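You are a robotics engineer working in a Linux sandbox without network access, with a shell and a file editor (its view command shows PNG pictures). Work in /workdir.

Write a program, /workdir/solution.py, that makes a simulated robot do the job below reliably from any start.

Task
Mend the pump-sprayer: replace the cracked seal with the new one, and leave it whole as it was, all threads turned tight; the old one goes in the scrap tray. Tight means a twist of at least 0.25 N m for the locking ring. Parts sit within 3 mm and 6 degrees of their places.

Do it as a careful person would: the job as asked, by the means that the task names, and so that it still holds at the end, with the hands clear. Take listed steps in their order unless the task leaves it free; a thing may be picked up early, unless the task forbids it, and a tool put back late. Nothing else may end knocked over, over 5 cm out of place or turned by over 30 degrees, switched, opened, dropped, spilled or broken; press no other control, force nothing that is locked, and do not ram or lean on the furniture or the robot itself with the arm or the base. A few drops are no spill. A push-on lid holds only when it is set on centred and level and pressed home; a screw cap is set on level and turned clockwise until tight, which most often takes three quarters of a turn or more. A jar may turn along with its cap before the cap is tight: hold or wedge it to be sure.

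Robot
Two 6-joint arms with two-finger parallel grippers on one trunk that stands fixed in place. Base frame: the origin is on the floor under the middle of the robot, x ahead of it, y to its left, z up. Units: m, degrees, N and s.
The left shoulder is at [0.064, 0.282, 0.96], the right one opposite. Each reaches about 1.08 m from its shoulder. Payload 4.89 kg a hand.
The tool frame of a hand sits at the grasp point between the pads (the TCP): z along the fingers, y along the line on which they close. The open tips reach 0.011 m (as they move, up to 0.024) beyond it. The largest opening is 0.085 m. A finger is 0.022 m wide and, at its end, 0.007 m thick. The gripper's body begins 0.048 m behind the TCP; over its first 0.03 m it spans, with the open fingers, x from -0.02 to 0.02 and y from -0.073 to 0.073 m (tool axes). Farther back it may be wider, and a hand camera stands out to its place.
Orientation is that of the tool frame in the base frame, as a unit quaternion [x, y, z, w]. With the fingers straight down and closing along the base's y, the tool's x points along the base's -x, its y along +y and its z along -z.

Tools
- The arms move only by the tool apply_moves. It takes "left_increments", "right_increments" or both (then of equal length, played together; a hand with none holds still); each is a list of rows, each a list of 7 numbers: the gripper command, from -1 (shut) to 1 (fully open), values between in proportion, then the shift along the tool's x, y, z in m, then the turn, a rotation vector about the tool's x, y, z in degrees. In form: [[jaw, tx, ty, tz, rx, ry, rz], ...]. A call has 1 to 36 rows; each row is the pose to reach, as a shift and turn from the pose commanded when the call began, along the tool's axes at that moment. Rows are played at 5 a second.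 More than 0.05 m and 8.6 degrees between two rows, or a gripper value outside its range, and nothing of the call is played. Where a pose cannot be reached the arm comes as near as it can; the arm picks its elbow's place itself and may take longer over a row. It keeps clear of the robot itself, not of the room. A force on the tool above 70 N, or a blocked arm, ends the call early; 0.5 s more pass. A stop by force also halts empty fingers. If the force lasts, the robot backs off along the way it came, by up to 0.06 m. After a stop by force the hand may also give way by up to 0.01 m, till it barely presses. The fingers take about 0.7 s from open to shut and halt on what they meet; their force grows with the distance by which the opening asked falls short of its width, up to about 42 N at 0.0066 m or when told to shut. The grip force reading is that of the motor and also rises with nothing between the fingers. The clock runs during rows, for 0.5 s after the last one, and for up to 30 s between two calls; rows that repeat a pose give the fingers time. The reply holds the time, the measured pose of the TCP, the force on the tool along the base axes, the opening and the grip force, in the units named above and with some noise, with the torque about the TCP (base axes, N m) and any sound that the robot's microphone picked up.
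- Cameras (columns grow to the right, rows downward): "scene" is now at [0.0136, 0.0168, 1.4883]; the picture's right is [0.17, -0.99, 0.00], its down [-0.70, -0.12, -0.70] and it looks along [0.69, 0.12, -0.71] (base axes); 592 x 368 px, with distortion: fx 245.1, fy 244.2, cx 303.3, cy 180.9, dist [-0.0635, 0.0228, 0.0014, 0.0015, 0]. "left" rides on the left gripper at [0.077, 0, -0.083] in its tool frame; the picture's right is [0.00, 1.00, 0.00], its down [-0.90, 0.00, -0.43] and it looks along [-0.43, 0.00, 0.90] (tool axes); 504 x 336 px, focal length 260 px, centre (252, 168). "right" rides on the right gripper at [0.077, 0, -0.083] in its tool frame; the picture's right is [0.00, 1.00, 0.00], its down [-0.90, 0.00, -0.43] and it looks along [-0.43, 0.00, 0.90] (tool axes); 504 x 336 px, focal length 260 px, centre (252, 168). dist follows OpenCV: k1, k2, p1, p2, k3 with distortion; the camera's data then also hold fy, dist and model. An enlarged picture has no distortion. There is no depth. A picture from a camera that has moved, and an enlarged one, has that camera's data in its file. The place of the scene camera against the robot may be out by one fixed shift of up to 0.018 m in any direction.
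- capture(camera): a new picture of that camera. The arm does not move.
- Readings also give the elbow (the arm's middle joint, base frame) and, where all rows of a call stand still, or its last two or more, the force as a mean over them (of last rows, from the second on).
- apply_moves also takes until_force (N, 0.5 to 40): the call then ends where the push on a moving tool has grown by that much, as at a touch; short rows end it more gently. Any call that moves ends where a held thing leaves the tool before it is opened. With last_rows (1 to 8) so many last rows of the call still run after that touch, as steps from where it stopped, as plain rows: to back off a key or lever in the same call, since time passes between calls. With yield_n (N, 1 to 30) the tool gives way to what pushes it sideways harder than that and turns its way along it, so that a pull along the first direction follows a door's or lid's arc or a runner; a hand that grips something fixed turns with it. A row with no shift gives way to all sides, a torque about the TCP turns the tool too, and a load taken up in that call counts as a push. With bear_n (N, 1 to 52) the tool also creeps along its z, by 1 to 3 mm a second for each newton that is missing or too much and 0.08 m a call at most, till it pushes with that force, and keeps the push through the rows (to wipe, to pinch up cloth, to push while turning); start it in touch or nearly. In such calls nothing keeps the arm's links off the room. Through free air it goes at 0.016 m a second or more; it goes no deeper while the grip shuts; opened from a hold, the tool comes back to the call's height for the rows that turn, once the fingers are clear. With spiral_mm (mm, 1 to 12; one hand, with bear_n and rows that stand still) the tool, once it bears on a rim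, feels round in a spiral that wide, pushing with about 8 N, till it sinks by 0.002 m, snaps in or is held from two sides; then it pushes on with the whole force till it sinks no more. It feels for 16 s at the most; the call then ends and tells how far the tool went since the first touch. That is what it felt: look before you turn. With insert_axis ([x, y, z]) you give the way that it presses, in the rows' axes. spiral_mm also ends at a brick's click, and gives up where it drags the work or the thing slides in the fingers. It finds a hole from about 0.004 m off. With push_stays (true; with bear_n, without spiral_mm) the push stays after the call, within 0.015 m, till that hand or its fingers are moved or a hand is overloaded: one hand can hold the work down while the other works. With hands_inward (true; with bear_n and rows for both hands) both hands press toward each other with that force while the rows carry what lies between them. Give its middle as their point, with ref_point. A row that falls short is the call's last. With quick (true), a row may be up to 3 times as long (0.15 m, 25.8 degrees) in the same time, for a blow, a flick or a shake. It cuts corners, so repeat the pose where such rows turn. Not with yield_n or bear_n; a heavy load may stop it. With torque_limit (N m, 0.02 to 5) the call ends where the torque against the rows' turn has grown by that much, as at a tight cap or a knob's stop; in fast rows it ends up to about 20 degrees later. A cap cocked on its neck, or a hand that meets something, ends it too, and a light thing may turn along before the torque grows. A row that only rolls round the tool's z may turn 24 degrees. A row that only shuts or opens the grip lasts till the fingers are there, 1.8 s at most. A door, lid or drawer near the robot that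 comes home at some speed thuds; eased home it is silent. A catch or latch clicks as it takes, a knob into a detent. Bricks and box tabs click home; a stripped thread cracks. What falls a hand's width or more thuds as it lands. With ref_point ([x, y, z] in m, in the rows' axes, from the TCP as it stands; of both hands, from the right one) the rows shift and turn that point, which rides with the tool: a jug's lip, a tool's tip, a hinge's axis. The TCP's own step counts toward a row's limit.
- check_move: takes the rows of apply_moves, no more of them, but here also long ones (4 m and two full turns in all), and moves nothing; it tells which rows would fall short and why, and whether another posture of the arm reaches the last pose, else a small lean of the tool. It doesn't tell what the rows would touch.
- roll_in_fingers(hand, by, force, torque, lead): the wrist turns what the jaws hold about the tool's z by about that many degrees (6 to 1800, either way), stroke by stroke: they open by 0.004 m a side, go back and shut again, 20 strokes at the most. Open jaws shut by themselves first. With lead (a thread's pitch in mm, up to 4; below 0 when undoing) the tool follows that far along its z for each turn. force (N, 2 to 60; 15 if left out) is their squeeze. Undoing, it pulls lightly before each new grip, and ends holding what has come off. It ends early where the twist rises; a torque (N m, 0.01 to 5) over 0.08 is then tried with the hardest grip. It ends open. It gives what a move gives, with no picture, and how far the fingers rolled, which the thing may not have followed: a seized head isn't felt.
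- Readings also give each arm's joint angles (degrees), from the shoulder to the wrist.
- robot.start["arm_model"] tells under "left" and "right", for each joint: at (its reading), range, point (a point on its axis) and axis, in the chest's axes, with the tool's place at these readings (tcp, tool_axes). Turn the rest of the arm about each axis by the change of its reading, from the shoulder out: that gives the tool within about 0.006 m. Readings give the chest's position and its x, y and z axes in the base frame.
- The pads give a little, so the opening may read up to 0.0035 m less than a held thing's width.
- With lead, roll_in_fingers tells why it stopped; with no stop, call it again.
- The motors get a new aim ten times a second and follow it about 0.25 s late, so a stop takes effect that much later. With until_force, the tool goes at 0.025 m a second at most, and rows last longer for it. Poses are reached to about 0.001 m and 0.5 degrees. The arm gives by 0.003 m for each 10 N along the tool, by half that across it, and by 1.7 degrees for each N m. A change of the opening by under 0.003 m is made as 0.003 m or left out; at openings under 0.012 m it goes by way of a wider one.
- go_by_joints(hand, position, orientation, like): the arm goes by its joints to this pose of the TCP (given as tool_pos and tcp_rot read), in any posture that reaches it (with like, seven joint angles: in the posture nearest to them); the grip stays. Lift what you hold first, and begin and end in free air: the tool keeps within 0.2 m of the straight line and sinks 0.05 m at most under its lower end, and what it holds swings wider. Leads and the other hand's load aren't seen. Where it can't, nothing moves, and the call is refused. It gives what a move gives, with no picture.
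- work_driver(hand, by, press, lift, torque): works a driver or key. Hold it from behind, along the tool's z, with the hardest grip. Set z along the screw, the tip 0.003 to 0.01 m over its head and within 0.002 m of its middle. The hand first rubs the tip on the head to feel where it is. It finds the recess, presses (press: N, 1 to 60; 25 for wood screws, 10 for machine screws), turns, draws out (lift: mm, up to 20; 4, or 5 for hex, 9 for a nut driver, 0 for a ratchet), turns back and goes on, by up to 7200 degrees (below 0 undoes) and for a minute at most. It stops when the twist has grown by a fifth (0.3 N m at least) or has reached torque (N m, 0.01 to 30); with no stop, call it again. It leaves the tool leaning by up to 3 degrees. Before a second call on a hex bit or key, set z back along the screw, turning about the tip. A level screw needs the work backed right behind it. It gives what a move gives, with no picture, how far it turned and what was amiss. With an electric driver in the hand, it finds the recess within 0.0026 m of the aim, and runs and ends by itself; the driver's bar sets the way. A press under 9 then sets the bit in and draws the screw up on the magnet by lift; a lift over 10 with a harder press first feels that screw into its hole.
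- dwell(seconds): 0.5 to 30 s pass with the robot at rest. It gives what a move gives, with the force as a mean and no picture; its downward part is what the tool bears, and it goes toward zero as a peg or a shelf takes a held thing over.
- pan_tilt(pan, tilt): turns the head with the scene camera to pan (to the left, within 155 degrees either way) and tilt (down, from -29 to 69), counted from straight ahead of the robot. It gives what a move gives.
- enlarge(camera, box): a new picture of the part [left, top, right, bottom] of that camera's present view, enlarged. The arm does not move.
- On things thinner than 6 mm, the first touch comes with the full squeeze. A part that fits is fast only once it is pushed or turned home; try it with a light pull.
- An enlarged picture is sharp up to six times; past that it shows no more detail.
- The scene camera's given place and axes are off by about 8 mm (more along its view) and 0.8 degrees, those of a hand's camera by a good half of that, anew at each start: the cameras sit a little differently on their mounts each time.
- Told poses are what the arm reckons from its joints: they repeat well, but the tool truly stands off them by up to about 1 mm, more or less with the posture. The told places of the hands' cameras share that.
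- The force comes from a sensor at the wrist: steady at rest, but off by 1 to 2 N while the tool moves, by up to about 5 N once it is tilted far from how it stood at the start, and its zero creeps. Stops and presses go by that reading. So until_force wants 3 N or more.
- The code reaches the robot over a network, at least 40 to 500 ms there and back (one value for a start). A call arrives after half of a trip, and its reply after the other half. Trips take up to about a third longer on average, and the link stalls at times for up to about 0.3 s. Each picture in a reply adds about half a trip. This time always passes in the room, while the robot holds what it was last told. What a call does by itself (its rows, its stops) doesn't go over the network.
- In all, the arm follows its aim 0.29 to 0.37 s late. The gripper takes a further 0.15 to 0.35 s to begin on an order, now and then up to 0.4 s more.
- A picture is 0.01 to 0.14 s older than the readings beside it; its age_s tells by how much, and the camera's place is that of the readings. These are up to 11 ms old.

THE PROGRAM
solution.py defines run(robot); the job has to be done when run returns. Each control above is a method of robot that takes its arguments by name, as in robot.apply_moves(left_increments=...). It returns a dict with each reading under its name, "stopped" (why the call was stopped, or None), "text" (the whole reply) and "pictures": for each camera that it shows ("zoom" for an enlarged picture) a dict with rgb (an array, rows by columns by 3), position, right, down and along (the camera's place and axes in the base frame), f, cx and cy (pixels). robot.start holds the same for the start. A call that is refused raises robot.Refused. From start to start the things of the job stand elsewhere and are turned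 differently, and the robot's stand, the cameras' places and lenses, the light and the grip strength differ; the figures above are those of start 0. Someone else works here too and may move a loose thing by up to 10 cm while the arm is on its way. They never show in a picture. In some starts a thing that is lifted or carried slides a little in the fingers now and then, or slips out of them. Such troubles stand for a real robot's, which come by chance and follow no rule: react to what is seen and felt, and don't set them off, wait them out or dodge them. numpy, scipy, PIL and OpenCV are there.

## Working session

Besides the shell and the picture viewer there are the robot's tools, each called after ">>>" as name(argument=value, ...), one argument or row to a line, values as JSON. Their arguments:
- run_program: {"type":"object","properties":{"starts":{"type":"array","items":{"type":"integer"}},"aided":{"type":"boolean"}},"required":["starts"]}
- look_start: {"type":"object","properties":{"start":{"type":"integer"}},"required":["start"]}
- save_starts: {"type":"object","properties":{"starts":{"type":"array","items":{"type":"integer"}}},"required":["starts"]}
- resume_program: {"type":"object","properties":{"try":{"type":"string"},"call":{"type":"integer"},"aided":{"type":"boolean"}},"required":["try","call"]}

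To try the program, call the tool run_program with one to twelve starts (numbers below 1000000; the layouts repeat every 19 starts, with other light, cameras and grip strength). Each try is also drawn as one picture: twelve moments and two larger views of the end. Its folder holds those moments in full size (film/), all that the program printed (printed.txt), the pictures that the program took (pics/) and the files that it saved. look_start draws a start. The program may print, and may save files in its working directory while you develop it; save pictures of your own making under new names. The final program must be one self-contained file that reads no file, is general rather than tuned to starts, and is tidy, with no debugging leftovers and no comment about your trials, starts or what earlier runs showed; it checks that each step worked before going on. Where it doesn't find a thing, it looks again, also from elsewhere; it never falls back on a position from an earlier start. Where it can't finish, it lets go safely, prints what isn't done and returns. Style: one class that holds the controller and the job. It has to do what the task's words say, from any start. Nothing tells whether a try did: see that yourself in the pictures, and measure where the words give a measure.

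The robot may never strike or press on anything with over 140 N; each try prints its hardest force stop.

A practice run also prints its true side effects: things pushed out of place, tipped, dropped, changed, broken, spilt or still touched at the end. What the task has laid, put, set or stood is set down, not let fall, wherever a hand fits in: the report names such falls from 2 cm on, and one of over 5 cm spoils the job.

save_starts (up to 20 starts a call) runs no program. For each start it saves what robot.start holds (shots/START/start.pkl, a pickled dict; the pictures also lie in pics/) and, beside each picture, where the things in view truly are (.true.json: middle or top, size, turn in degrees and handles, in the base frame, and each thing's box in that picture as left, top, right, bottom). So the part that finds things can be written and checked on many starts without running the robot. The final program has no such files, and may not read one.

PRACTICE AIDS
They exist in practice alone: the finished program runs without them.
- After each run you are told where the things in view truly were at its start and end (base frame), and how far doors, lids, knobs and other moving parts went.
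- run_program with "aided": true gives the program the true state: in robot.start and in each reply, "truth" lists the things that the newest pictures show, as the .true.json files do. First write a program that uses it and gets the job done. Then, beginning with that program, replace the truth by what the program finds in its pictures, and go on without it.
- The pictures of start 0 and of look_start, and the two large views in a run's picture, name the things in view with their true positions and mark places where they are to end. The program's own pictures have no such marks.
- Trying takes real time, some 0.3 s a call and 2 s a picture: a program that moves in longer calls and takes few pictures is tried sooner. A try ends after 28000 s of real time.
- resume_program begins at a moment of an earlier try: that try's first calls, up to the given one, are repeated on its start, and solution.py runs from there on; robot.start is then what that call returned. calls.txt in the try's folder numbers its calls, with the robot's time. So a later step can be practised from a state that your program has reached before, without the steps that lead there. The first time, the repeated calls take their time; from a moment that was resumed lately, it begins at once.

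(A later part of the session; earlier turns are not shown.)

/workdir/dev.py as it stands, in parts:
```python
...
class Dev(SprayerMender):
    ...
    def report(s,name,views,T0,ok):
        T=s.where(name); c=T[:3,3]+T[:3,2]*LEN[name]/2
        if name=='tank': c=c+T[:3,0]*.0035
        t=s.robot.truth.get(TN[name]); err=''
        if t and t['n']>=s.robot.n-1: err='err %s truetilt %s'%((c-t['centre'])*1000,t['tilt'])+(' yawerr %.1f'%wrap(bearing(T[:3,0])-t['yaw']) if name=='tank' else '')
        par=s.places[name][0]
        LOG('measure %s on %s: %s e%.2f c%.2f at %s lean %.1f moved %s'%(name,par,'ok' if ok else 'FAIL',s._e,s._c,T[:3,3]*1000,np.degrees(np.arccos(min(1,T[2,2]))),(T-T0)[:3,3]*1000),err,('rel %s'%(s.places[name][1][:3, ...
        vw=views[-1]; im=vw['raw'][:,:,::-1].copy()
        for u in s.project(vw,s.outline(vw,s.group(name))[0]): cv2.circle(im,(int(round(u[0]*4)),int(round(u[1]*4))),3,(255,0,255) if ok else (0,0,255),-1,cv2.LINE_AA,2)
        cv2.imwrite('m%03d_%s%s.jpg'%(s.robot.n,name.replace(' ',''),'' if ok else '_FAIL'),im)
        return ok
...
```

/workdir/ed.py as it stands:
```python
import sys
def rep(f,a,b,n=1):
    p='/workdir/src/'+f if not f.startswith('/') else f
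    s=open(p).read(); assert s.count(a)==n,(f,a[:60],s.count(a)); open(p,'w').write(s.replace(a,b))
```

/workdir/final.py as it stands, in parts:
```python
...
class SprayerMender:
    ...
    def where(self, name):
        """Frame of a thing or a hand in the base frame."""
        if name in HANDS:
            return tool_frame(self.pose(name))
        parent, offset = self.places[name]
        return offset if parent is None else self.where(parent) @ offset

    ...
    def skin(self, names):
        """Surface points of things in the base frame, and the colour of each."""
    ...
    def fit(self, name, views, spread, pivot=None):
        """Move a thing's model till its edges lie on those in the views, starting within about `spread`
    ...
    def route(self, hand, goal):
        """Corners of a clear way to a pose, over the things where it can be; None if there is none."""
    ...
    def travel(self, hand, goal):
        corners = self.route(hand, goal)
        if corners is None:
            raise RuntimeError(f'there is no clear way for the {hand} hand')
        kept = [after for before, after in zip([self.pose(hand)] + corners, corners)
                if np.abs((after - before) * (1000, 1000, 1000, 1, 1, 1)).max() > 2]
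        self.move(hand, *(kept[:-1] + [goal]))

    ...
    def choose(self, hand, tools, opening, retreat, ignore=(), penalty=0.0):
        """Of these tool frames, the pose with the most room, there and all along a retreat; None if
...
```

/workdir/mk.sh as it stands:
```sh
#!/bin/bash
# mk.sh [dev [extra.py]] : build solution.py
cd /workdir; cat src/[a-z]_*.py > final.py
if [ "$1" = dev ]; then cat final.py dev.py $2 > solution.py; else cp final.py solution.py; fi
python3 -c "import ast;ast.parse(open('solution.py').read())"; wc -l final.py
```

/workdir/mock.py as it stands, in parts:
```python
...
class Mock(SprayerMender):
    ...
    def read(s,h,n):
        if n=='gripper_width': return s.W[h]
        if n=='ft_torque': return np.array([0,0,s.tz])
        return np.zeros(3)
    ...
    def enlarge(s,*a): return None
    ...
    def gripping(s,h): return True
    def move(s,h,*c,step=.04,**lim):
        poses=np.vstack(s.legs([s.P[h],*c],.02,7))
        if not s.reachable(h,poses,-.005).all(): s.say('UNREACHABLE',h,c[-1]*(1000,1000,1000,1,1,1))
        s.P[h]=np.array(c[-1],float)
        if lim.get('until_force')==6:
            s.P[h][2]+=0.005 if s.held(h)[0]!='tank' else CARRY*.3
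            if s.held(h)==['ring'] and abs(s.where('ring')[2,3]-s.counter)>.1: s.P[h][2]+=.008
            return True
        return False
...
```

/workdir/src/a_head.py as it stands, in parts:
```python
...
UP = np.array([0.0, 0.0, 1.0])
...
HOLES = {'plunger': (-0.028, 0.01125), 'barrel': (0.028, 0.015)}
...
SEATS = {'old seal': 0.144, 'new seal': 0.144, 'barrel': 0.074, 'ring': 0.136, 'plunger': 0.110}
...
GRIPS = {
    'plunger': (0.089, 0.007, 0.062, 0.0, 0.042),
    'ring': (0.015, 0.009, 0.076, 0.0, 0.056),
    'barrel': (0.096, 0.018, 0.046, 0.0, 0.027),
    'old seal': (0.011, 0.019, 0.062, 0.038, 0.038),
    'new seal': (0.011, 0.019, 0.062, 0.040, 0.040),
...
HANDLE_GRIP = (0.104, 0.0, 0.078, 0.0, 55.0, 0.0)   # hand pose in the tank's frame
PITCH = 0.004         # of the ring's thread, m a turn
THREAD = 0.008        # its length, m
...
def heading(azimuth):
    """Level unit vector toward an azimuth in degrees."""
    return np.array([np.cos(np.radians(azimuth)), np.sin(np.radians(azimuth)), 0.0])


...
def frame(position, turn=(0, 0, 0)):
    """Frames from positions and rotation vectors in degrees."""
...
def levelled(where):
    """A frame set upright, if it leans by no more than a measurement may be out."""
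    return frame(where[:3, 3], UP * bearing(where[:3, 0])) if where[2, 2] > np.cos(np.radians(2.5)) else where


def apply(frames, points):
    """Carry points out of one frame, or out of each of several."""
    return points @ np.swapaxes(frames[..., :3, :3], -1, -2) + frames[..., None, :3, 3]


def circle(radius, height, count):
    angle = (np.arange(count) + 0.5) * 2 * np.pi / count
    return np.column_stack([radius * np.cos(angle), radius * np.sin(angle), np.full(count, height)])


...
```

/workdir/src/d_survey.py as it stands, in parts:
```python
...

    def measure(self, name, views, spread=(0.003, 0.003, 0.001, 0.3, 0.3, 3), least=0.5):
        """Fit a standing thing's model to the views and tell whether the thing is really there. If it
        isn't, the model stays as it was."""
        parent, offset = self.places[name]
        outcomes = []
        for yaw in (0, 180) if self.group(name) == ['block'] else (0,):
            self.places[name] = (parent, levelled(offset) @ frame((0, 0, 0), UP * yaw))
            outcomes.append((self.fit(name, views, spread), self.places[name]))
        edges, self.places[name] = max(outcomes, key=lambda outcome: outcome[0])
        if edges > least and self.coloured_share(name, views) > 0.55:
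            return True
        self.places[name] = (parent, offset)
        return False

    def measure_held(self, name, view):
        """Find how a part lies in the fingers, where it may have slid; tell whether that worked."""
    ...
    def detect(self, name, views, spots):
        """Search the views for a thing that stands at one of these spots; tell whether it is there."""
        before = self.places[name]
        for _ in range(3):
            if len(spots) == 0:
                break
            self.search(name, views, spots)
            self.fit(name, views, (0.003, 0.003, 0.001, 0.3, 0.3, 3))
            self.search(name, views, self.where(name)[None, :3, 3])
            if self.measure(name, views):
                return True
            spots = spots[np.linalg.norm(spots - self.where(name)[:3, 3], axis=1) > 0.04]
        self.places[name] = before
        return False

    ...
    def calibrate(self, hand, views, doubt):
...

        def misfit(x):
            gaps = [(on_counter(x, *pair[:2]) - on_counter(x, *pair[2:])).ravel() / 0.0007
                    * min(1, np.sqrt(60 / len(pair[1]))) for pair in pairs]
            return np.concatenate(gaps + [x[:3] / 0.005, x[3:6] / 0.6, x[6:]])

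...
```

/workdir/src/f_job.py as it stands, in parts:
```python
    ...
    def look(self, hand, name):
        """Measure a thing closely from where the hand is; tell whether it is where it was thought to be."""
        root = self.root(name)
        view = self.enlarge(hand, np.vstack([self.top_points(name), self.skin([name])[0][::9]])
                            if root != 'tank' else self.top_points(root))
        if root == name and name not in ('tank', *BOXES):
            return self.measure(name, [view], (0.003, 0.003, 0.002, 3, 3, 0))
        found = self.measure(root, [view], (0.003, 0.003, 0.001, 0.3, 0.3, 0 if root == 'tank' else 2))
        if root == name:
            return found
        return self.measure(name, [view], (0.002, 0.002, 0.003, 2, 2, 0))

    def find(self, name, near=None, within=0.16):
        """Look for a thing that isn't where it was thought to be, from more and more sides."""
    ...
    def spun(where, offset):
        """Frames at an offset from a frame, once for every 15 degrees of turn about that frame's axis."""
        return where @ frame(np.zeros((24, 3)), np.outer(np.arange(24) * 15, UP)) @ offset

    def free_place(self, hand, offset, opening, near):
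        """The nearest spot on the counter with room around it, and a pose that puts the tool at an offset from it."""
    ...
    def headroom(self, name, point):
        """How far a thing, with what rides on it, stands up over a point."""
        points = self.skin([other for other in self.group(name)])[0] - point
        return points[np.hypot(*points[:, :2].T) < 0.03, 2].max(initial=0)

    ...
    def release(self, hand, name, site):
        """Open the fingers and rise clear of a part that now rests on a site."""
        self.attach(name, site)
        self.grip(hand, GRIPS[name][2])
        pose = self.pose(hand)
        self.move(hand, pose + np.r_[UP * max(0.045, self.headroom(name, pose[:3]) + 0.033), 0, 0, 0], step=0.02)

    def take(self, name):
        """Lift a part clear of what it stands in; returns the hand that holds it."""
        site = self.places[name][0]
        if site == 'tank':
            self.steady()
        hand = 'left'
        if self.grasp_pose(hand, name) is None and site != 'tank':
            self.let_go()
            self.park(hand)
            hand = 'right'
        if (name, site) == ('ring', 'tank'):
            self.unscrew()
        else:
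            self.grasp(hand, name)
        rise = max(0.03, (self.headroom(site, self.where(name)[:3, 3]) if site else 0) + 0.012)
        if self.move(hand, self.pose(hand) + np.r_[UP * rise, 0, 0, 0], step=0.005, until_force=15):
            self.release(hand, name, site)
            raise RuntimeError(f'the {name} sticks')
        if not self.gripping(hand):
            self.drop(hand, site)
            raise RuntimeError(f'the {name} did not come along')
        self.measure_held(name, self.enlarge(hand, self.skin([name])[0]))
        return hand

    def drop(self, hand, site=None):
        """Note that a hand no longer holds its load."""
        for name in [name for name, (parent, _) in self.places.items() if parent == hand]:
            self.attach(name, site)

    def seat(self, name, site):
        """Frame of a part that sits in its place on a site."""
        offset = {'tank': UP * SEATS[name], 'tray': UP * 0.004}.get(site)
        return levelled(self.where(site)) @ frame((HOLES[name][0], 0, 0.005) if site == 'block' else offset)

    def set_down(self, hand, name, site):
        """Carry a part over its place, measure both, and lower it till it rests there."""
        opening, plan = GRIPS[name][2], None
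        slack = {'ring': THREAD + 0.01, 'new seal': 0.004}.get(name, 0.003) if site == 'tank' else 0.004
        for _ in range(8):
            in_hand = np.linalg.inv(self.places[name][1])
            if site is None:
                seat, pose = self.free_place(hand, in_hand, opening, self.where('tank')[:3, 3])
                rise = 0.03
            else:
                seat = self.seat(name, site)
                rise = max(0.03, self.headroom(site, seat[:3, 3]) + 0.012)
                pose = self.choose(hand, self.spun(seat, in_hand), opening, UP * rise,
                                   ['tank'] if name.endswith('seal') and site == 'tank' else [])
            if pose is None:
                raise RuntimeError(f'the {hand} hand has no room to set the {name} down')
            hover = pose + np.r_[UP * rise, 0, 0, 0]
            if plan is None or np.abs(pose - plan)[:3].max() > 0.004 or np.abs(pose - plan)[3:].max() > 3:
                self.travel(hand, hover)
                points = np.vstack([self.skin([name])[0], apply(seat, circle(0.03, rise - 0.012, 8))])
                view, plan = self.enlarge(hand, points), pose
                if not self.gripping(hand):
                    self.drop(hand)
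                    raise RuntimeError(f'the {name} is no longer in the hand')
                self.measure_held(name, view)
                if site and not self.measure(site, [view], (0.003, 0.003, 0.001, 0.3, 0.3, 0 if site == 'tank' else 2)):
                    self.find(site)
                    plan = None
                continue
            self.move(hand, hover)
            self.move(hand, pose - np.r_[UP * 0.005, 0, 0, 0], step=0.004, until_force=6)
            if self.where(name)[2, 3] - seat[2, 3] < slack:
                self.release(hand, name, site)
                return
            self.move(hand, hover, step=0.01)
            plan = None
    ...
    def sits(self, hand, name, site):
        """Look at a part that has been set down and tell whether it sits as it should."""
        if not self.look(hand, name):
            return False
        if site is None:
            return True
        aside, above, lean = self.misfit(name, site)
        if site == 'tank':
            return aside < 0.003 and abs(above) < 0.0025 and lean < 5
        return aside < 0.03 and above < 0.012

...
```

```bash
cd /workdir; sed -n '/transfer old seal/,$p' runs/020_start0/log.txt | grep -vE "travel|> (steady|take|release|grasp)" | sed 's/ truetilt/ tt/; s/measure //' | cut -c1-190
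```

```text
 121  349.5  > transfer old seal tray
 123  354.6     tank on None: ok e0.75 c0.88 at [670.   66.2 909.6] lean 0.4 moved [-0.5 -0.   0.1] err [-0.5  0.9 -0.4] tt 0 yawerr 0.9  
 123  354.6     old seal on tank: ok e0.88 c0.94 at [ 671.3   66.2 1053. ] lean 0.7 moved [ 0.3 -0.1 -0.6] err [ 0.4  0.2 -1. ] tt 0 rel [  0.2   0.3 143.4] 
 125  359.9     guarded left free short [ 0.2 -0.1  0.1] z 1083.1 F [0.2 0.1 0.3]
 126  359.9     tank on None: ok e0.76 c0.89 at [670.   66.3 909.9] lean 0.3 moved [-0.   0.1  0.3] err [-0.7  0.9 -0.1] tt 0 yawerr 0.9  
 126  359.9     old seal on tank: ok e0.86 c0.95 at [ 671.1   66.3 1053.4] lean 0.4 moved [0.  0.1 0.1] err [ 0.1  0.3 -0.6] tt 0 rel [  0.1   0.4 143.5] 
 127  362.9     grip left 0.038 -> 0.0389 N 2.1 F [0.1 0.1 0.9]
 128  365.6    guarded left free short [ 0.2 -0.1 -0.4] z 1113.0 F [ 0.8 -0.1 -0.7]
 129  365.6    old seal on left: ok e0.90 c0.92 at [ 671.2   66.1 1083.3] lean 1.4 moved [-0.1 -0.1  0.3] err [ 0.3  0.1 -0.7] tt 0 rel [ 0.3  0.3 29.7] w 38.9 N 1.8
 129  365.6   > let_go
 130  368.3    grip right 0.06 -> 0.06 N 0.0 F [-0.9 -0.3 -0.1]
 132  376.7   > set_down left old seal tray
 134  381.6    old seal on left: ok e0.78 c0.92 at [411.9 133.1 942.2] lean 0.5 moved [ 0.6 -0.  -0.1] err [-0.2  0.  -0.8] tt 2 rel [-0.1 -0.3 29.8] w 38.9 N 1.9
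 134  381.6    tray on None: ok e0.70 c0.94 at [410.9 131.4 908.9] lean 0.0 moved [ 0.4 -0.3  0.3] err [-0.1  0.4 -0.6] tt 0  
 136  386.5    guarded left stop short [0.6 0.3 1.9] z 939.6 F [0.3 0.  0. ]
 137  388.7     grip left 0.062 -> 0.0623 N 0.0 F [ 0.4 -0.1  0. ]
 139  390.6   tray on None: ok e0.83 c0.94 at [411.8 132.9 909.1] lean 0.0 moved [1.  1.5 0.2] err [ 1.8  1.9 -0.4] tt 0  
 139  390.6   old seal on tray: ok e0.86 c0.83 at [412.3 133.2 910.5] lean 0.5 moved [-0.1 -0.   0.5] err [ 1.3  2.2 -3.5] tt 0 rel [ 0.1 -0.6  1.4] 
 139  390.6  > transfer new seal tank
 141  396.2     new seal on None: ok e1.00 c1.00 at [535.   39.  908.2] lean 1.1 moved [ 0.2  0.3 -1.3] err [-0.   1.1 -1.8] tt 0  
 143  401.5     guarded left free short [-0.3 -0.2 -0.8] z 937.4 F [ 0.  -0.1  0.3]
 144  401.5     new seal on None: ok e0.95 c1.00 at [535.6  39.2 908. ] lean 0.8 moved [ 0.6  0.2 -0.2] err [ 0.5  1.2 -2. ] tt 0  
 145  404.4     grip left 0.04 -> 0.0389 N 2.3 F [-0.3 -0.1  0.5]
 146  407.1    guarded left free short [-0.3  0.  -0.4] z 967.5 F [ 0.4 -0.4 -0.3]
 147  407.1    new seal on left: ok e0.99 c1.00 at [534.7  38.9 938.4] lean 0.6 moved [-0.6 -0.3  0.8] err [ 0.7  1.  -1.6] tt 0 rel [-0.5 -0.2 29.1] w 38.9 N 2.1
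 147  407.1   > set_down left new seal tank
 149  411.8    new seal on left: ok e0.99 c1.00 at [ 668.8   66.9 1084.3] lean 0.3 moved [ 0.1 -0.2 -0.1] err [ 0.9  1.  -1.7] tt 1 rel [-0.4 -0.4 29.2] w 38.9 N 2.0
 149  411.8    tank on None: ok e0.74 c0.91 at [670.9  66.3 909.1] lean 0.1 moved [ 0.9 -0.  -0.8] err [ 0.   0.9 -0.9] tt 0 yawerr 0.9  
 151  416.8    guarded left stop short [ 0.1 -0.   4.8] z 1082.1 F [0.4 0.1 1. ]
 152  419.0     grip left 0.062 -> 0.0616 N 0.1 F [ 0.3 -0.1  0.1]
 153  420.9   > press_seal left
 154  420.9    tank on None: ok e0.85 c0.93 at [670.2  66.3 908.6] lean 0.1 moved [-0.7  0.1 -0.5] err [-0.7  0.8 -1.4] tt 0 yawerr 0.9  
 154  420.9    new seal on tank: ok e0.98 c1.00 at [ 670.7   66.1 1052.5] lean 1.0 moved [0.2 0.  0.1] err [ 0.7  1.2 -1.5] tt 0 rel [  0.    0.2 144. ] 
 155  423.9    grip left 0.03 -> 0.0297 N 0.0 F [ 0.5  0.5 -0.3]
 157  428.5    guarded left stop short [ 0.1 -0.2 13.1] z 1090.7 F [0.1 0.  1.1]
 159  432.5    grip left 0.062 -> 0.0616 N 0.0 F [ 0.4  0.5 -0.5]
 160  432.5   tank on None: ok e0.87 c0.92 at [670.1  66.1 908.6] lean 0.1 moved [-0.1 -0.3  0. ] err [-0.9  0.6 -1.4] tt 0 yawerr 0.9  
 160  432.5   new seal on tank: ok e0.97 c1.00 at [ 670.7   66.3 1051.7] lean 0.7 moved [ 0.3  0.4 -0.8] err [ 0.7  1.3 -2.3] tt 0 rel [ -0.2   0.5 143.2] 
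 160  432.5  > transfer barrel tank
 162  437.5     block on None: ok e0.86 c0.93 at [497.5 257.5 909.8] lean 0.0 moved [ 0.2 -0.1  0.2] err [ 0.5  0.5 -0.2] tt 0  
 162  437.5     barrel on block: ok e0.96 c0.92 at [518.3 277.2 915. ] lean 0.3 moved [ 0.1  0.3 -0.1] err [ 0.2 -0.   0. ] tt 0 rel [28.7  0.   5.2] 
 164  443.0     guarded left free short [-0.   0.2 -0.6] z 1028.4 F [0.3 0.1 0.3]
 165  443.0     block on None: ok e0.88 c0.95 at [497.  257.3 909.8] lean 0.2 moved [-0.5 -0.2  0. ] err [ 0.1  0.2 -0.2] tt 0  
 165  443.0     barrel on block: ok e0.93 c0.95 at [517.6 277.1 914.5] lean 0.3 moved [-0.  -0.  -0.5] err [-0.2 -0.1 -0.5] tt 0 rel [28.6  0.   4.7] 
 166  446.0     grip left 0.0 -> 0.0269 N 41.5 F [0.6 0.3 0.8]
 167  449.6    guarded left free short [-0.2 -0.1  0.3] z 1086.2 F [-0.2 -0.2 -0.9]
 168  449.6    barrel on left: ok e0.88 c0.99 at [516.9 276.2 971.9] lean 1.1 moved [-0.6 -0.8 -0.3] err [-0.3 -0.2 -1.1] tt 0 rel [  1.6   0.5 114.3] w 26.9 N 41.4
 168  449.6   > set_down left barrel tank
 170  453.8    barrel on left: ok e0.93 c1.00 at [ 670.9   66.9 1077. ] lean 0.7 moved [0.  0.3 0.4] err [-0.1  0.3  0. ] tt 1 rel [  1.4   0.7 113.9] w 26.9 N 42.2
 170  453.8    tank on None: ok e0.65 c0.92 at [670.3  66.1 908.5] lean 0.0 moved [ 0.2  0.1 -0.1] err [-0.7  0.7 -1.5] tt 0 yawerr 0.9  
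 172  462.2    guarded left stop short [ 0.1 -0.   6.2] z 1097.6 F [0.6 0.1 0.7]
 173  464.2     grip left 0.046 -> 0.0455 N 0.0 F [0.2 0.3 0.4]
 175  466.1   tank on None: ok e0.75 c0.94 at [670.5  66.4 908.3] lean 0.1 moved [ 0.2  0.3 -0.3] err [-0.5  1.  -1.7] tt 0 yawerr 0.9  
 175  466.1   barrel on tank: ok e0.92 c1.00 at [671.2  66.9 983.5] lean 0.5 moved [0.5 0.6 0.1] err [ 0.9  0.6 -0.5] tt 0 rel [-0.3  0.8 75.3] 
 175  466.1  > transfer ring tank
 177  471.1     ring on None: ok e0.92 c0.96 at [594.9 -55.2 909.5] lean 0.8 moved [ 0.3 -0.3 -0.2] err [ 0.1  0.9 -0.5] tt 0  
 179  476.2     guarded left free short [-0.1  0.   0.2] z 933.7 F [ 0.2  0.1 -0.1]
 180  476.2     ring on None: ok e0.92 c0.97 at [595.1 -54.7 909.6] lean 0.8 moved [0.1 0.6 0. ] err [ 0.3  1.3 -0.4] tt 0  
 181  478.9     grip left 0.0 -> 0.0547 N 41.6 F [0.7 0.1 0.3]
 182  481.6    guarded left free short [-0.2 -0.2 -0.2] z 963.6 F [ 0.3  0.6 -0.7]
 183  481.6    ring on left: ok e0.90 c0.97 at [595.2 -54.8 939.2] lean 0.5 moved [ 0.4  0.1 -0.2] err [ 0.3  1.2 -0.8] tt 0 rel [-0.7 -0.1 24.4] w 54.7 N 41.6
 183  481.6   > set_down left ring tank
 185  486.2    ring on left: ok e0.91 c0.96 at [ 670.5   66.7 1099.5] lean 0.4 moved [ 0.1 -0.1 -0.4] err [ 0.4  0.8 -1.5] tt 1 rel [-0.7 -0.2 24.8] w 54.7 N 41.3
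 185  486.2    tank on None: ok e0.72 c0.92 at [672.2  68.1 908.4] lean 0.1 moved [1.7 1.6 0.2] err [ 1.2  2.6 -1.6] tt 0 yawerr 0.9  
 187  491.7    guarded left stop short [ 0.2  0.2 21.4] z 1085.6 F [0.2 0.5 1.3]
 188  493.8     grip left 0.076 -> 0.0759 N 0.0 F [ 0.3  0.5 -0.1]
 189  495.7   > screw_on
 191  502.9     tank on None: ok e0.48 c0.68 at [670.3  65.6 907.8] lean 0.0 moved [-1.9 -2.5 -0.6] err [-0.8  0.2 -2.2] tt 0 yawerr -0.6  
 193  509.4     guarded right free short [ 0.7 -0.3  0.2] z 986.0 F [-1.  -1.3  0.4]
 194  512.0     grip right 0.0 -> 0.0177 N 41.5 F [-1.1 -1.1  1. ]
 196  515.4     tank on None: ok e0.80 c0.95 at [671.   66.  908.1] lean 0.1 moved [0.6 0.4 0.4] err [-0.2  0.7 -1.8] tt 0 yawerr -0.6  
 196  515.4     ring on tank: ok e0.89 c0.97 at [ 671.3   67.2 1059.2] lean 2.7 moved [ 0.2  0.6 -1.3] err [ 0.8  0.7 -1.8] tt 6 rel [ -0.9   0.6 151. ] 
 198  520.9     guarded left free short [-0.1 -0.4  0.2] z 1083.3 F [0.3 0.1 0.3]
 199  520.9     tank on None: ok e0.88 c0.98 at [670.6  66.2 908.3] lean 0.0 moved [-0.4  0.2  0.2] err [ 0.5  0.9 -1.7] tt 0 yawerr -0.6  
 199  520.9     ring on tank: ok e0.96 c0.98 at [ 670.5   66.9 1059.6] lean 4.6 moved [-0.5 -0.5  0.3] err [ 0.4  0.7 -1.4] tt 6 rel [ -0.6   0.  151.3] 
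 200  524.0     grip left 0.0 -> 0.0568 N 40.7 F [ 0.5  0.1 -0.1]
 203  545.2    screw -260.0 False az 39.3 z 1079.9 T [-0.01, 0.09, -0.01] F [ 0.5 -0.2 -0.3]
 204  547.2     grip left 0.076 -> 0.0768 N 0.1 F [ 0.4 -0.2 -0.1]
 207  557.2     tank on None: ok e0.77 c0.79 at [670.5  65.9 908.2] lean 0.2 moved [-0.1 -0.3 -0.1] err [ 0.6  0.5 -1.8] tt 0 yawerr -0.6  
 207  557.2     ring on tank: ok e0.90 c0.90 at [ 671.2   65.  1054.2] lean 1.2 moved [-0.2 -1.  -1.7] err [ 1.1 -0.7  0.2] tt 0 rel [  0.8  -0.1 146. ] 
 209  562.6     guarded left free short [ 0.2 -0.5 -0.3] z 1077.9 F [0.4 0.1 0.5]
 210  562.6     tank on None: ok e0.80 c0.76 at [670.4  66.  908.1] lean 0.3 moved [-0.2  0.1 -0. ] err [ 0.6  0.5 -1.9] tt 0 yawerr -0.6  
 210  562.6     ring on tank: ok e0.96 c0.98 at [ 671.1   65.5 1053.7] lean 0.4 moved [-0.1  0.4 -0.4] err [ 1.1 -0.4 -0.3] tt 0 rel [  0.4  -0.1 145.6] 
 211  565.7     grip left 0.0 -> 0.0557 N 40.7 F [-0.3  0.1  0. ]
 214  586.9    screw -260.0 False az 34.2 z 1075.7 T [0.14, 0.07, 0.01] F [1.2 4.5 2.6]
 215  589.8     grip left 0.076 -> 0.0764 N 0.0 F [ 0.   0.1 -0.2]
 218  599.8     tank on None: ok e0.87 c0.75 at [671.5  65.8 908.1] lean 0.3 moved [ 1.1 -0.2 -0. ] err [-0.3  0.4 -1.9] tt 0 yawerr 0.4  
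 218  599.8     ring on tank: ok e0.95 c0.94 at [ 672.1   65.4 1051. ] lean 0.4 moved [-0.1 -0.2 -0.3] err [ 0.1  0.5 -0. ] tt 0 rel [  0.3  -0.1 142.9] 
 220  605.3     guarded left free short [-0.1  0.3 -0.1] z 1074.9 F [ 0.2 -0.2  0.1]
 221  605.3     tank on None: ok e0.83 c0.70 at [671.8  65.7 908.3] lean 0.2 moved [ 0.3 -0.1  0.1] err [-0.1  0.2 -1.7] tt 0 yawerr 0.4  
 221  605.3     ring on tank: ok e0.97 c0.98 at [ 672.2   65.3 1050.9] lean 0.6 moved [-0.1  0.1 -0.3] err [ 0.2  0.4 -0.1] tt 0 rel [  0.3  -0.2 142.6] 
 222  608.4     grip left 0.0 -> 0.0568 N 41.6 F [-2.5 -0.1  2.7]
 225  629.6    screw -260.0 False az 28.7 z 1072.1 T [-0.21, 0.05, 0.0] F [-1.   1.6  3.4]
 226  631.7     grip left 0.076 -> 0.0768 N 0.2 F [0. 0. 0.]
 230  643.1     tank on None: ok e0.79 c0.83 at [671.7  65.7 908.1] lean 0.2 moved [-0.  -0.  -0.1] err [-0.1  0.3 -1.9] tt 0 yawerr 0.4  
 230  643.1     ring on tank: ok e0.93 c0.92 at [ 672.2   65.5 1048.2] lean 0.4 moved [-0.3 -0.7  0.5] err [ 0.3 -0.6  0.2] tt 0 rel [  0.2  -0.1 140.1] 
 232  648.7     guarded left free short [-0.2  0.1 -0.1] z 1072.1 F [ 0.1 -0.1  0.1]
 233  648.7     tank on None: ok e0.69 c0.79 at [672.   65.8 908.3] lean 0.2 moved [0.3 0.1 0.1] err [ 0.2  0.4 -1.8] tt 0 yawerr 0.4  
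 233  648.7     ring on tank: ok e0.89 c0.95 at [ 672.7   65.6 1048. ] lean 0.2 moved [ 0.1  0.1 -0.4] err [ 0.7 -0.4 -0. ] tt 0 rel [  0.2   0.1 139.7] 
 234  651.8     grip left 0.0 -> 0.0568 N 41.4 F [1.2 0.1 0.3]
 237  669.0    screw -260.0 True az 94.9 z 1070.3 T [-0.06, 0.08, -0.24] F [ 0.2 -0.2 -0.5]
 238  670.5    screw -1.5 False az 94.8 z 1070.2 T [-0.11, -0.19, 0.21] F [1.  0.2 0.1]
 239  671.9    screw -1.5 False az 93.0 z 1070.2 T [-0.16, -0.17, 0.23] F [ 1.9  0.7 -0.5]
 240  673.4    screw -1.5 False az 91.5 z 1070.2 T [0.07, 0.33, 0.32] F [ 1.2 -0.1  0.5]
 241  674.9    screw -1.5 False az 90.2 z 1069.9 T [0.06, 0.37, 0.42] F [ 2.1 -0.1  0.7]
 242  676.3    screw -1.5 False az 89.0 z 1070.0 T [0.0, -0.13, 0.53] F [ 3.7 -0.1 -0.4]
 243  678.6     grip left 0.076 -> 0.0768 N 0.0 F [ 0.2  0.3 -0.2]
 244  680.4    > let_go
 245  682.9     grip right 0.06 -> 0.06 N 0.1 F [-0.9 -1.4  0.4]
 248  691.2   tank on None: ok e0.84 c0.84 at [672.6  66.7 908.6] lean 0.3 moved [0.5 0.9 0.4] err [ 0.8  1.3 -1.4] tt 0 yawerr 1.4  
 248  691.2   ring on tank: ok e0.90 c0.89 at [ 672.9   66.7 1046.9] lean 0.4 moved [ 0.5 -0.8  1. ] err [0.9 0.8 0.9] tt 0 rel [ -0.1  -0.3 138.3] 
 248  691.2  > transfer plunger tank
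 250  696.7     block on None: ok e0.90 c1.00 at [497.4 257.7 909. ] lean 0.2 moved [ 0.4  0.4 -0.8] err [ 0.5  0.7 -1. ] tt 0  
 250  696.7     plunger on block: ok e0.88 c1.00 at [478.1 238.4 915. ] lean 0.4 moved [0.1 0.5 0.1] err [ 0.4  1.2 -0. ] tt 0 rel [-27.3  -0.    5.9] 
 252  701.9     guarded left free short [ 0.1 -0.  -0.3] z 1010.7 F [ 0.5 -0.1  0. ]
 253  701.9     block on None: ok e0.93 c0.99 at [497.6 257.1 908.3] lean 0.1 moved [ 0.2 -0.6 -0.7] err [ 0.6  0.1 -1.7] tt 0  
 253  701.9     plunger on block: ok e0.90 c0.98 at [478.8 238.9 914.3] lean 0.8 moved [0.6 1.1 0.1] err [ 0.7  1.3 -0.7] tt 0 rel [-26.1   0.3   6. ] 
 254  704.9     grip left 0.0 -> 0.0412 N 41.9 F [ 0.4 -0.1  0. ]
 255  708.6    guarded left free short [ 0.2 -0.1 -0. ] z 1066.9 F [ 0.5 -0.1 -1. ]
 256  708.6    plunger on left: ok e0.84 c0.91 at [479.  239.1 970.2] lean 0.8 moved [-0.   0.2 -0.1] err [-0.   1.4 -0.8] tt 0 rel [ 0.8  0.3 96.7] w 41.2 N 41.9
 256  708.6   > set_down left plunger tank
 258  713.0    plunger on left: ok e0.84 c0.96 at [ 672.2   65.9 1099.6] lean 0.3 moved [-0.1 -1.1 -0.1] err [ 0.5  1.9 -0.4] tt 1 rel [-0.3  0.2 96.9] w 41.2 N 41.3
 258  713.0    tank on None: ok e0.71 c0.81 at [672.8  66.7 908.7] lean 0.1 moved [0.3 0.  0.1] err [ 0.8  1.4 -1.3] tt 0 yawerr 1.4  
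 260  720.8    guarded left stop short [ 0.1 -0.5  5.4] z 1115.9 F [ 0.  -0.3  1. ]
 261  723.1     grip left 0.062 -> 0.0628 N 0.1 F [ 0.6 -0.2  0. ]
 263  725.0   tank on None: ok e0.88 c0.95 at [672.7  67.  909.1] lean 0.1 moved [-0.1  0.3  0.4] err [ 0.7  1.7 -0.9] tt 0 yawerr 1.4  
 263  725.0   plunger on tank: ok e0.94 c1.00 at [ 672.9   67.1 1020. ] lean 0.2 moved [-0.1  0.6  0.5] err [ 0.8  1.  -0. ] tt 0 rel [  0.    0.1 110.9] 
 263  725.0  > put_back
 263  725.0   > shift_tank
 266  729.1     tank on None: ok e0.89 c0.94 at [672.6  66.9 908.9] lean 0.1 moved [-0.1 -0.1 -0.2] err [ 0.6  1.6 -1.1] tt 0 yawerr 1.4  
 268  735.7     guarded left free short [ 0.4 -0.1  0.2] z 1080.1 F [-0.3  0.   0.1]
 269  735.7     tank on None: ok e0.84 c0.88 at [672.7  67.1 908.5] lean 0.2 moved [ 0.1  0.2 -0.4] err [ 0.9  1.7 -1.5] tt 0 yawerr 1.4  
 270  738.8     grip left 0.0 -> 0.0568 N 41.8 F [0.5 0.1 0. ]
 273  746.0    guarded left stop short [-0.5 -0.1  6.1] z 1080.3 F [ 0.4 -0.3 -2.2]
 274  748.3     grip left 0.078 -> 0.0789 N 0.1 F [-0.2 -0.1  0.2]
 276  750.4    tank on None: ok e0.88 c0.88 at [623.5  59.1 908.9] lean 0.2 moved [-1.4 -0.1  0.4] err [ 0.4  1.2 -1.1] tt 0 yawerr 0.4  
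 276  750.4  > withdraw
 277  756.1   > let_go
 278  757.6  END cpu 77
```

View /workdir/runs/020_start0/film.png

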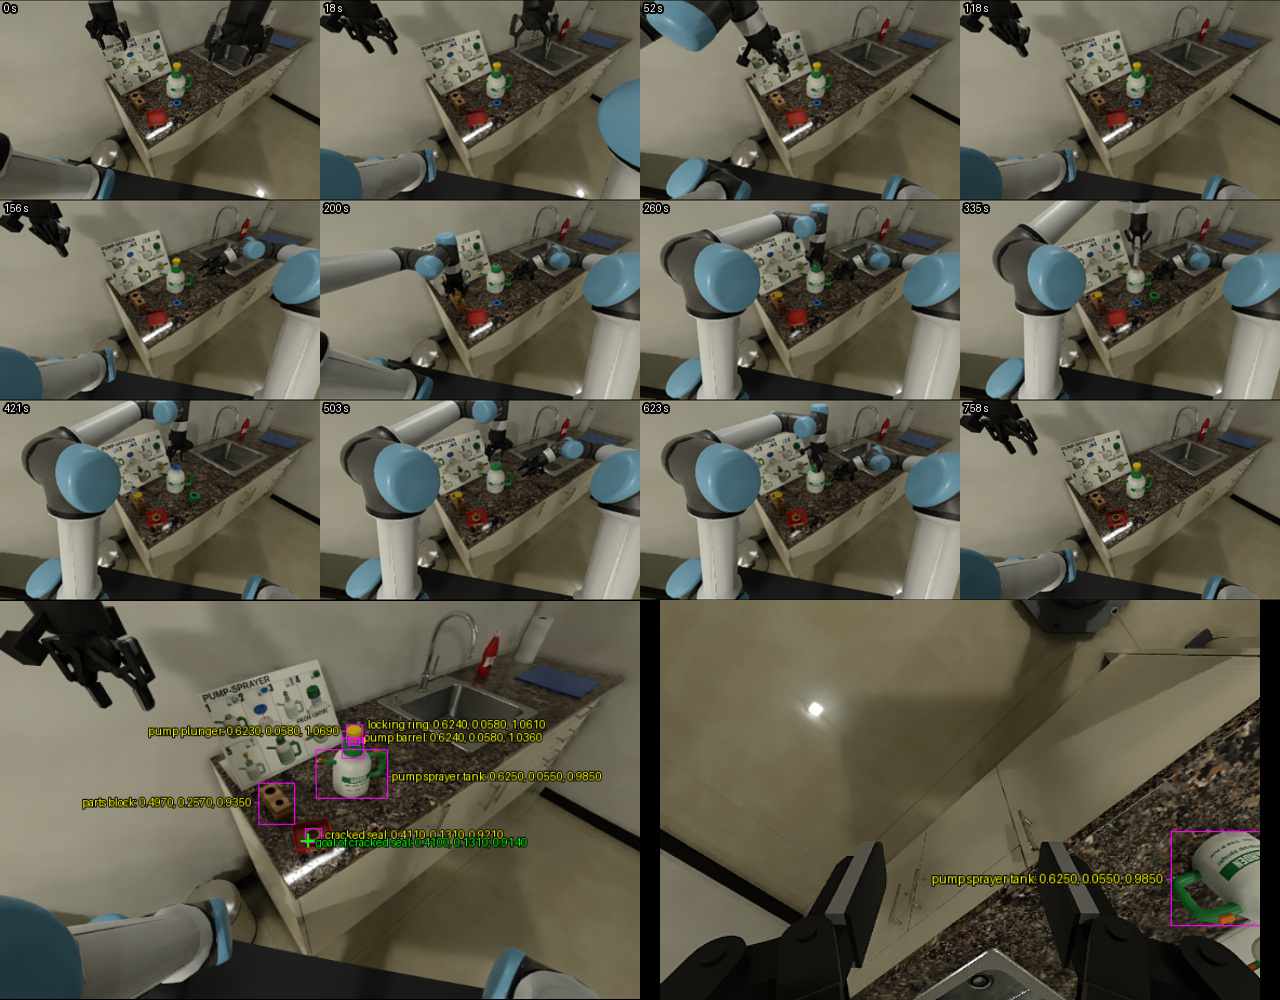

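```bash
cd /workdir; python3 - <<'E'
from ed import rep
s=open('src/f_job.py').read()
a=s.index("    def seat("); b=s.index("    def misfit(")
s=s[:a]+'''    def seat(self, name, site):
        """Frame of a part that sits in its place on a site."""
        foot = levelled(self.where(site)).copy()
        foot[2, 3] = self.counter
        offset = {'tank': UP * SEATS[name], 'tray': UP * 0.004}.get(site)
        return foot @ frame((HOLES[name][0], 0, 0.005) if site == 'block' else offset)

    def placing(self, hand, name, site):
        """Where a held part is to rest, the hand's pose for that, and the rise to hover over it."""
        opening, in_hand = GRIPS[name][2], np.linalg.inv(self.places[name][1])
        if site is None:
            return *self.free_place(hand, in_hand, opening, self.where('tank')[:3, 3]), np.r_[UP * 0.03, 0, 0, 0]
        seat = self.seat(name, site)
        rise = UP * max(0.03, self.headroom(site, seat[:3, 3]) + 0.012)
        pose = self.choose(hand, self.spun(seat, in_hand), opening, rise, ['tank'] if name == 'new seal' else [])
        if pose is None:
            raise RuntimeError(f'the {hand} hand has no room to set the {name} down')
        return seat, pose, np.r_[rise, 0, 0, 0]

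    def check_load(self, hand, name):
        """Make sure that a part is still in the hand, and measure how it lies there."""
        if not self.gripping(hand):
            self.drop(hand)
            raise RuntimeError(f'the {name} is no longer in the hand')
        self.measure_held(name, self.enlarge(hand, self.skin([name])[0]))

    def lower(self, hand, name, pose, height):
        """Lower a part till it touches. Where it catches above its height, feel round for the way in."""
        for radius, azimuth in [(0, 0), *itertools.product((0.0012, 0.0024), range(0, 360, 60))]:
            aside = pose[:2] + radius * heading(azimuth)[:2]
            self.move(hand, np.r_[aside, self.pose(hand)[2], pose[3:]])
            self.move(hand, np.r_[aside, pose[2] - 0.006, pose[3:]], step=0.004, until_force=6)
            if self.where(name)[2, 3] < height:
                return True
            self.move(hand, self.pose(hand) + np.r_[UP * 0.004, 0, 0, 0])
        return False

    def set_down(self, hand, name, site):
        """Carry a part over its place, measure both, and lower it till it rests there."""
        slack = 0.003 + THREAD if (name, site) == ('ring', 'tank') else 0.0035
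        for _ in range(5):
            seat, planned, rise = self.placing(hand, name, site)
            peek = planned + rise - np.r_[heading(planned[3]) * 0.025, 0, 0, 0]
            self.travel(hand, peek if site and self.route(hand, peek) else planned + rise)
            if site:
                mouth = apply(seat, circle(0.03, rise[2] - 0.018, 8))
                view = self.enlarge(hand, mouth if site == 'tank' else np.vstack([mouth, self.skin([site])[0]]))
                if not self.measure(site, [view], CLOSE_UP[site]):
                    self.find(site)
                    continue
            self.check_load(hand, name)
            seat, pose, rise = self.placing(hand, name, site)
            if np.abs(pose - planned)[:3].max() > 0.012 or np.abs(pose - planned)[3:].max() > 8:
                continue
            self.move(hand, pose + rise)
            if self.lower(hand, name, pose, seat[2, 3] + slack):
                self.release(hand, name, site)
                return
            self.move(hand, pose + rise, step=0.01)
        raise RuntimeError(f'the {name} does not go into its place')

'''+s[b:]
open('src/f_job.py','w').write(s)
rep('f_job.py',"found = self.measure(root, [view], (0.003, 0.003, 0.001, 0.3, 0.3, 0 if root == 'tank' else 2))","found = self.measure(root, [view], CLOSE_UP[root])")
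rep('f_job.py',"""        if not self.gripping(hand):
            self.drop(hand, site)
            raise RuntimeError(f'the {name} did not come along')
        self.measure_held(name, self.enlarge(hand, self.skin([name])[0]))
""","""        self.check_load(hand, name)
""")
rep('f_job.py',"return aside < 0.003 and abs(above) < 0.0025 and lean < 5","return aside < 0.003 and abs(above) < 0.003 and lean < 5")
rep('a_head.py',"PITCH = 0.004 ","""# How far off a thing may be when it is measured closely: three shifts in m, three turns in degrees.
CLOSE_UP = {'tank': (0.003, 0.003, 0.001, 0, 0, 0), 'block': (0.003, 0.003, 0.001, 0, 0, 2),
            'tray': (0.003, 0.003, 0.001, 0, 0, 2)}
PITCH = 0.004 """)
rep('d_survey.py',"spread=(0.003, 0.003, 0.001, 0.3, 0.3, 3), least","spread=(0.003, 0.003, 0.001, 0, 0, 3), least")
rep('d_survey.py',"self.fit(name, views, (0.003, 0.003, 0.001, 0.3, 0.3, 3))","self.fit(name, views, (0.003, 0.003, 0.001, 0, 0, 3))")
rep('/workdir/mock.py',"s.P[h][2]+=0.005 if","s.P[h][2]+=0.006 if")
E
./mk.sh dev; python3 mock.py runs/020_start0/state_032_make_room.pkl | tail -3
```

```text
1355 final.py
release left tank None [ 624.5   59.1 1080.3  104.9   -0.     0. ]
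The sprayer has its new seal and is whole again; the old seal is in the tray.
runs/020_start0/state_032_make_room.pkl 4s [624.5  59.1] -60.0 ['grasp right tank [ 624.5   59.1 1081.7  179.9    0.     0. ]', 'release right tank None [ 669.4   65.3 1080.3  164.9    0.2    0.1]', 'grasp left tank [ 670.    65.  1080.3   89.9    0.     0. ]', 'release left tank None [ 624.5   59.1 1080.3  104.9   -0.     0. ]']
```

>>> run_program(
  starts=[1,2,3,4,5,6],
  aided=true,
)

```text
start 1: the program ran to its end; ended at 92 s after 32 calls; force stops 1, the hardest at 101 N; side effects: none; picture: runs/021_start1/film.png
truly, at the start (base frame, m): pump sprayer tank middle [0.679, -0.061, 0.985], turned -70.0 degrees; new seal middle [0.557, -0.116, 0.917], turned 121.0 degrees; pump barrel middle [0.678, -0.057, 1.036], turned -70.0 degrees; pump plunger middle [0.678, -0.057, 1.069], turned -70.0 degrees; locking ring middle [0.678, -0.057, 1.061], turned -70.0 degrees; scrap top [0.434, 0.041, 0.914], turned -69.0 degrees; scrap tray middle [0.434, 0.041, 0.922], turned -69.0 degrees; parts block middle [0.532, 0.151, 0.935], turned -45.0 degrees
truly, at the end (base frame, m): pump sprayer tank middle [0.679, -0.064, 0.985], turned -73.0 degrees; new seal middle [0.557, -0.116, 0.917], turned 121.0 degrees; pump barrel middle [0.678, -0.06, 1.036], turned -73.0 degrees; pump plunger middle [0.678, -0.059, 1.069], turned -76.0 degrees; locking ring middle [0.678, -0.06, 1.061], turned -73.0 degrees; scrap top [0.434, 0.041, 0.914], turned -69.0 degrees
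Stopped: the left hand was stopped: stopped in row 15 (left hand): the force on the tool passed its limit at 101 N (the readings are from after the stop); the commanded pose is now the measured one. Not done: plunger to the block, ring to the counter, barrel to the block, old seal to the tray, new seal to the tank, barrel to the tank, ring to the tank, plunger to the tank.
The left hand could not be taken away: the left hand fell short of its aim.

start 2: the program ran to its end; ended at 417 s after 150 calls; force stops 0; side effects: none; picture: runs/021_start2/film.png
truly, at the start (base frame, m): pump sprayer tank middle [0.659, 0.006, 0.985], turned 0.0 degrees; new seal middle [0.568, -0.039, 0.917], turned 171.0 degrees; pump barrel middle [0.655, 0.006, 1.036], turned 0.0 degrees; pump plunger middle [0.655, 0.006, 1.069], turned 0.0 degrees; locking ring middle [0.655, 0.006, 1.061], turned 0.0 degrees; scrap top [0.41, 0.115, 0.914], turned -56.0 degrees; parts block middle [0.497, 0.257, 0.935], turned -45.0 degrees; scrap tray middle [0.41, 0.115, 0.922], turned -56.0 degrees; leaflet middle [0.787, 0.287, 1.043], turned -39.0 degrees
truly, at the end (base frame, m): pump sprayer tank middle [0.671, 0.048, 0.985], turned -76.0 degrees; new seal middle [0.568, -0.039, 0.917], turned 171.0 degrees; pump barrel middle [0.518, 0.278, 0.967], turned -106.0 degrees; pump plunger middle [0.478, 0.237, 0.964], turned -75.0 degrees; locking ring middle [0.549, 0.139, 0.925], turned -15.0 degrees; cracked seal middle [0.67, 0.051, 1.061], turned -73.0 degrees; scrap top [0.41, 0.115, 0.914], turned -56.0 degrees; parts block middle [0.497, 0.257, 0.935], turned -45.0 degrees
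Trying again: the left hand was stopped: stopped in row 7 (left hand): the held thing left the tool; the commanded pose is now the measured one.
Trying again: the old seal is no longer in the hand.
Trying again: the left hand cannot get at the old seal.
Trying again: the right hand cannot get at the old seal.
Trying again: the right hand cannot get at the old seal.
Trying again: the right hand cannot get at the old seal.
Stopped: the right hand cannot get at the old seal. Not done: old seal to the tray, new seal to the tank, barrel to the tank, ring to the tank, plunger to the tank.

start 3: the program ran to its end; ended at 404 s after 157 calls; force stops 0; side effects: none; picture: runs/021_start3/film.png
truly, at the start (base frame, m): pump sprayer tank middle [0.624, -0.054, 0.985], turned 14.0 degrees; new seal middle [0.649, -0.105, 0.92], turned 150.0 degrees; pump barrel middle [0.621, -0.055, 1.036], turned 14.0 degrees; pump plunger middle [0.62, -0.054, 1.069], turned 17.0 degrees; locking ring middle [0.621, -0.055, 1.061], turned 14.0 degrees; scrap top [0.4, 0.054, 0.914], turned -28.0 degrees; scrap tray middle [0.4, 0.054, 0.922], turned -28.0 degrees; parts block middle [0.497, 0.186, 0.935], turned -45.0 degrees
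truly, at the end (base frame, m): pump sprayer tank middle [0.548, -0.013, 0.985], turned -91.0 degrees; new seal middle [0.492, -0.024, 0.925], turned 45.0 degrees; pump barrel middle [0.518, 0.206, 0.967], turned -121.0 degrees; pump plunger middle [0.478, 0.166, 0.964], turned -88.0 degrees; locking ring middle [0.67, 0.063, 0.925], turned -60.0 degrees; cracked seal middle [0.401, 0.053, 0.921], turned -59.0 degrees; scrap top [0.401, 0.055, 0.914], turned -28.0 degrees
Trying again: the left hand cannot get at the new seal.
Trying again: the right hand cannot get at the new seal.
Trying again: the right hand cannot get at the new seal.
Trying again: the right hand cannot get at the new seal.
Trying again: the right hand cannot get at the new seal.
Trying again: the right hand cannot get at the new seal.
Stopped: the right hand cannot get at the new seal. Not done: new seal to the tank, barrel to the tank, ring to the tank, plunger to the tank.

start 4: the program ran to its end; ended at 742 s after 300 calls; force stops 0; side effects: none; picture: runs/021_start4/film.png
truly, at the start (base frame, m): pump sprayer tank middle [0.731, -0.029, 0.985], turned -24.0 degrees; new seal middle [0.703, -0.101, 0.917], turned 157.0 degrees; pump barrel middle [0.728, -0.028, 1.036], turned -24.0 degrees; pump plunger middle [0.728, -0.028, 1.069], turned -24.0 degrees; locking ring middle [0.728, -0.028, 1.061], turned -24.0 degrees; scrap top [0.506, -0.071, 0.914], turned -48.0 degrees; scrap tray middle [0.506, -0.071, 0.922], turned -48.0 degrees; parts block middle [0.532, 0.151, 0.935], turned -45.0 degrees
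truly, at the end (base frame, m): pump sprayer tank middle [0.729, -0.027, 0.985], turned -23.0 degrees; pump barrel middle [0.726, -0.026, 1.036], turned -40.0 degrees; pump plunger middle [0.726, -0.026, 1.069], turned -23.0 degrees; locking ring middle [0.726, -0.026, 1.061], turned -32.0 degrees; cracked seal middle [0.505, -0.071, 0.921], turned -87.0 degrees; scrap top [0.505, -0.072, 0.914], turned -50.0 degrees
truly, parts that move: sink unit cupboard door turns from 0 (shut) to 94 (open) degrees: 0 at the start, 0 to 0 on the way, 0 at the end
Trying again: the old seal is no longer in the hand.
The sprayer has its new seal and is whole again; the old seal is in the tray.

start 5: the program ran to its end; ended at 423 s after 172 calls; force stops 0; side effects: none; picture: runs/021_start5/film.png
truly, at the start (base frame, m): pump sprayer tank middle [0.631, -0.161, 0.985], turned -36.0 degrees; new seal middle [0.637, -0.216, 0.92], turned 99.0 degrees; pump barrel middle [0.628, -0.159, 1.036], turned -36.0 degrees; pump plunger middle [0.628, -0.158, 1.069], turned -36.0 degrees; locking ring middle [0.628, -0.159, 1.061], turned -36.0 degrees; scrap top [0.408, -0.053, 0.914], turned -55.0 degrees; parts block middle [0.497, 0.115, 0.935], turned -45.0 degrees; scrap tray middle [0.408, -0.053, 0.922], turned -55.0 degrees
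truly, at the end (base frame, m): pump sprayer tank middle [0.58, -0.072, 0.985], turned -111.0 degrees; new seal middle [0.528, -0.092, 0.926], turned 24.0 degrees; pump barrel middle [0.518, 0.135, 0.967], turned -120.0 degrees; pump plunger middle [0.478, 0.095, 0.964], turned -104.0 degrees; locking ring middle [0.714, -0.027, 0.925], turned 46.0 degrees; cracked seal middle [0.408, -0.055, 0.921], turned -115.0 degrees; scrap top [0.408, -0.053, 0.914], turned -55.0 degrees
Trying again: the left hand was stopped: stopped in row 11 (left hand): the held thing left the tool; the commanded pose is now the measured one.
Trying again: the left hand cannot get at the new seal.
Trying again: the right hand cannot get at the new seal.
Trying again: the right hand cannot get at the new seal.
Trying again: the right hand cannot get at the new seal.
Trying again: the right hand cannot get at the new seal.
Trying again: the right hand cannot get at the new seal.
Stopped: the right hand cannot get at the new seal. Not done: new seal to the tank, barrel to the tank, ring to the tank, plunger to the tank.

start 6: the program ran to its end; ended at 536 s after 219 calls; force stops 0; side effects: none; picture: runs/021_start6/film.png
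truly, at the start (base frame, m): pump sprayer tank middle [0.695, -0.052, 0.985], turned -4.0 degrees; new seal middle [0.63, -0.056, 0.919], turned 127.0 degrees; pump barrel middle [0.692, -0.051, 1.036], turned -4.0 degrees; pump plunger middle [0.691, -0.051, 1.069], turned -4.0 degrees; locking ring middle [0.692, -0.051, 1.061], turned -4.0 degrees; scrap top [0.387, 0.073, 0.914], turned -10.0 degrees; scrap tray middle [0.387, 0.073, 0.922], turned -10.0 degrees; parts block middle [0.497, 0.186, 0.935], turned -45.0 degrees
truly, at the end (base frame, m): pump sprayer tank middle [0.664, 0.071, 0.985], turned -57.0 degrees; new seal middle [0.623, 0.118, 0.919], turned 69.0 degrees; pump barrel middle [0.516, 0.205, 0.967], turned -72.0 degrees; pump plunger middle [0.472, 0.16, 0.964], turned -59.0 degrees; locking ring middle [0.536, 0.037, 0.925], turned -11.0 degrees; cracked seal middle [0.393, 0.067, 0.921], turned -85.0 degrees; scrap top [0.388, 0.072, 0.914], turned -10.0 degrees
Trying again: the ring sticks.
Trying again: the ring sticks.
Trying again: the ring sticks.
Trying again: the ring sticks.
Trying again: the ring sticks.
Trying again: the left hand cannot get at the new seal.
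Trying again: the right hand cannot get at the new seal.
Trying again: the right hand cannot get at the new seal.
Trying again: the right hand cannot get at the new seal.
Trying again: the right hand cannot get at the new seal.
Trying again: the right hand cannot get at the new seal.
Stopped: the right hand cannot get at the new seal. Not done: new seal to the tank, barrel to the tank, ring to the tank, plunger to the tank.
```

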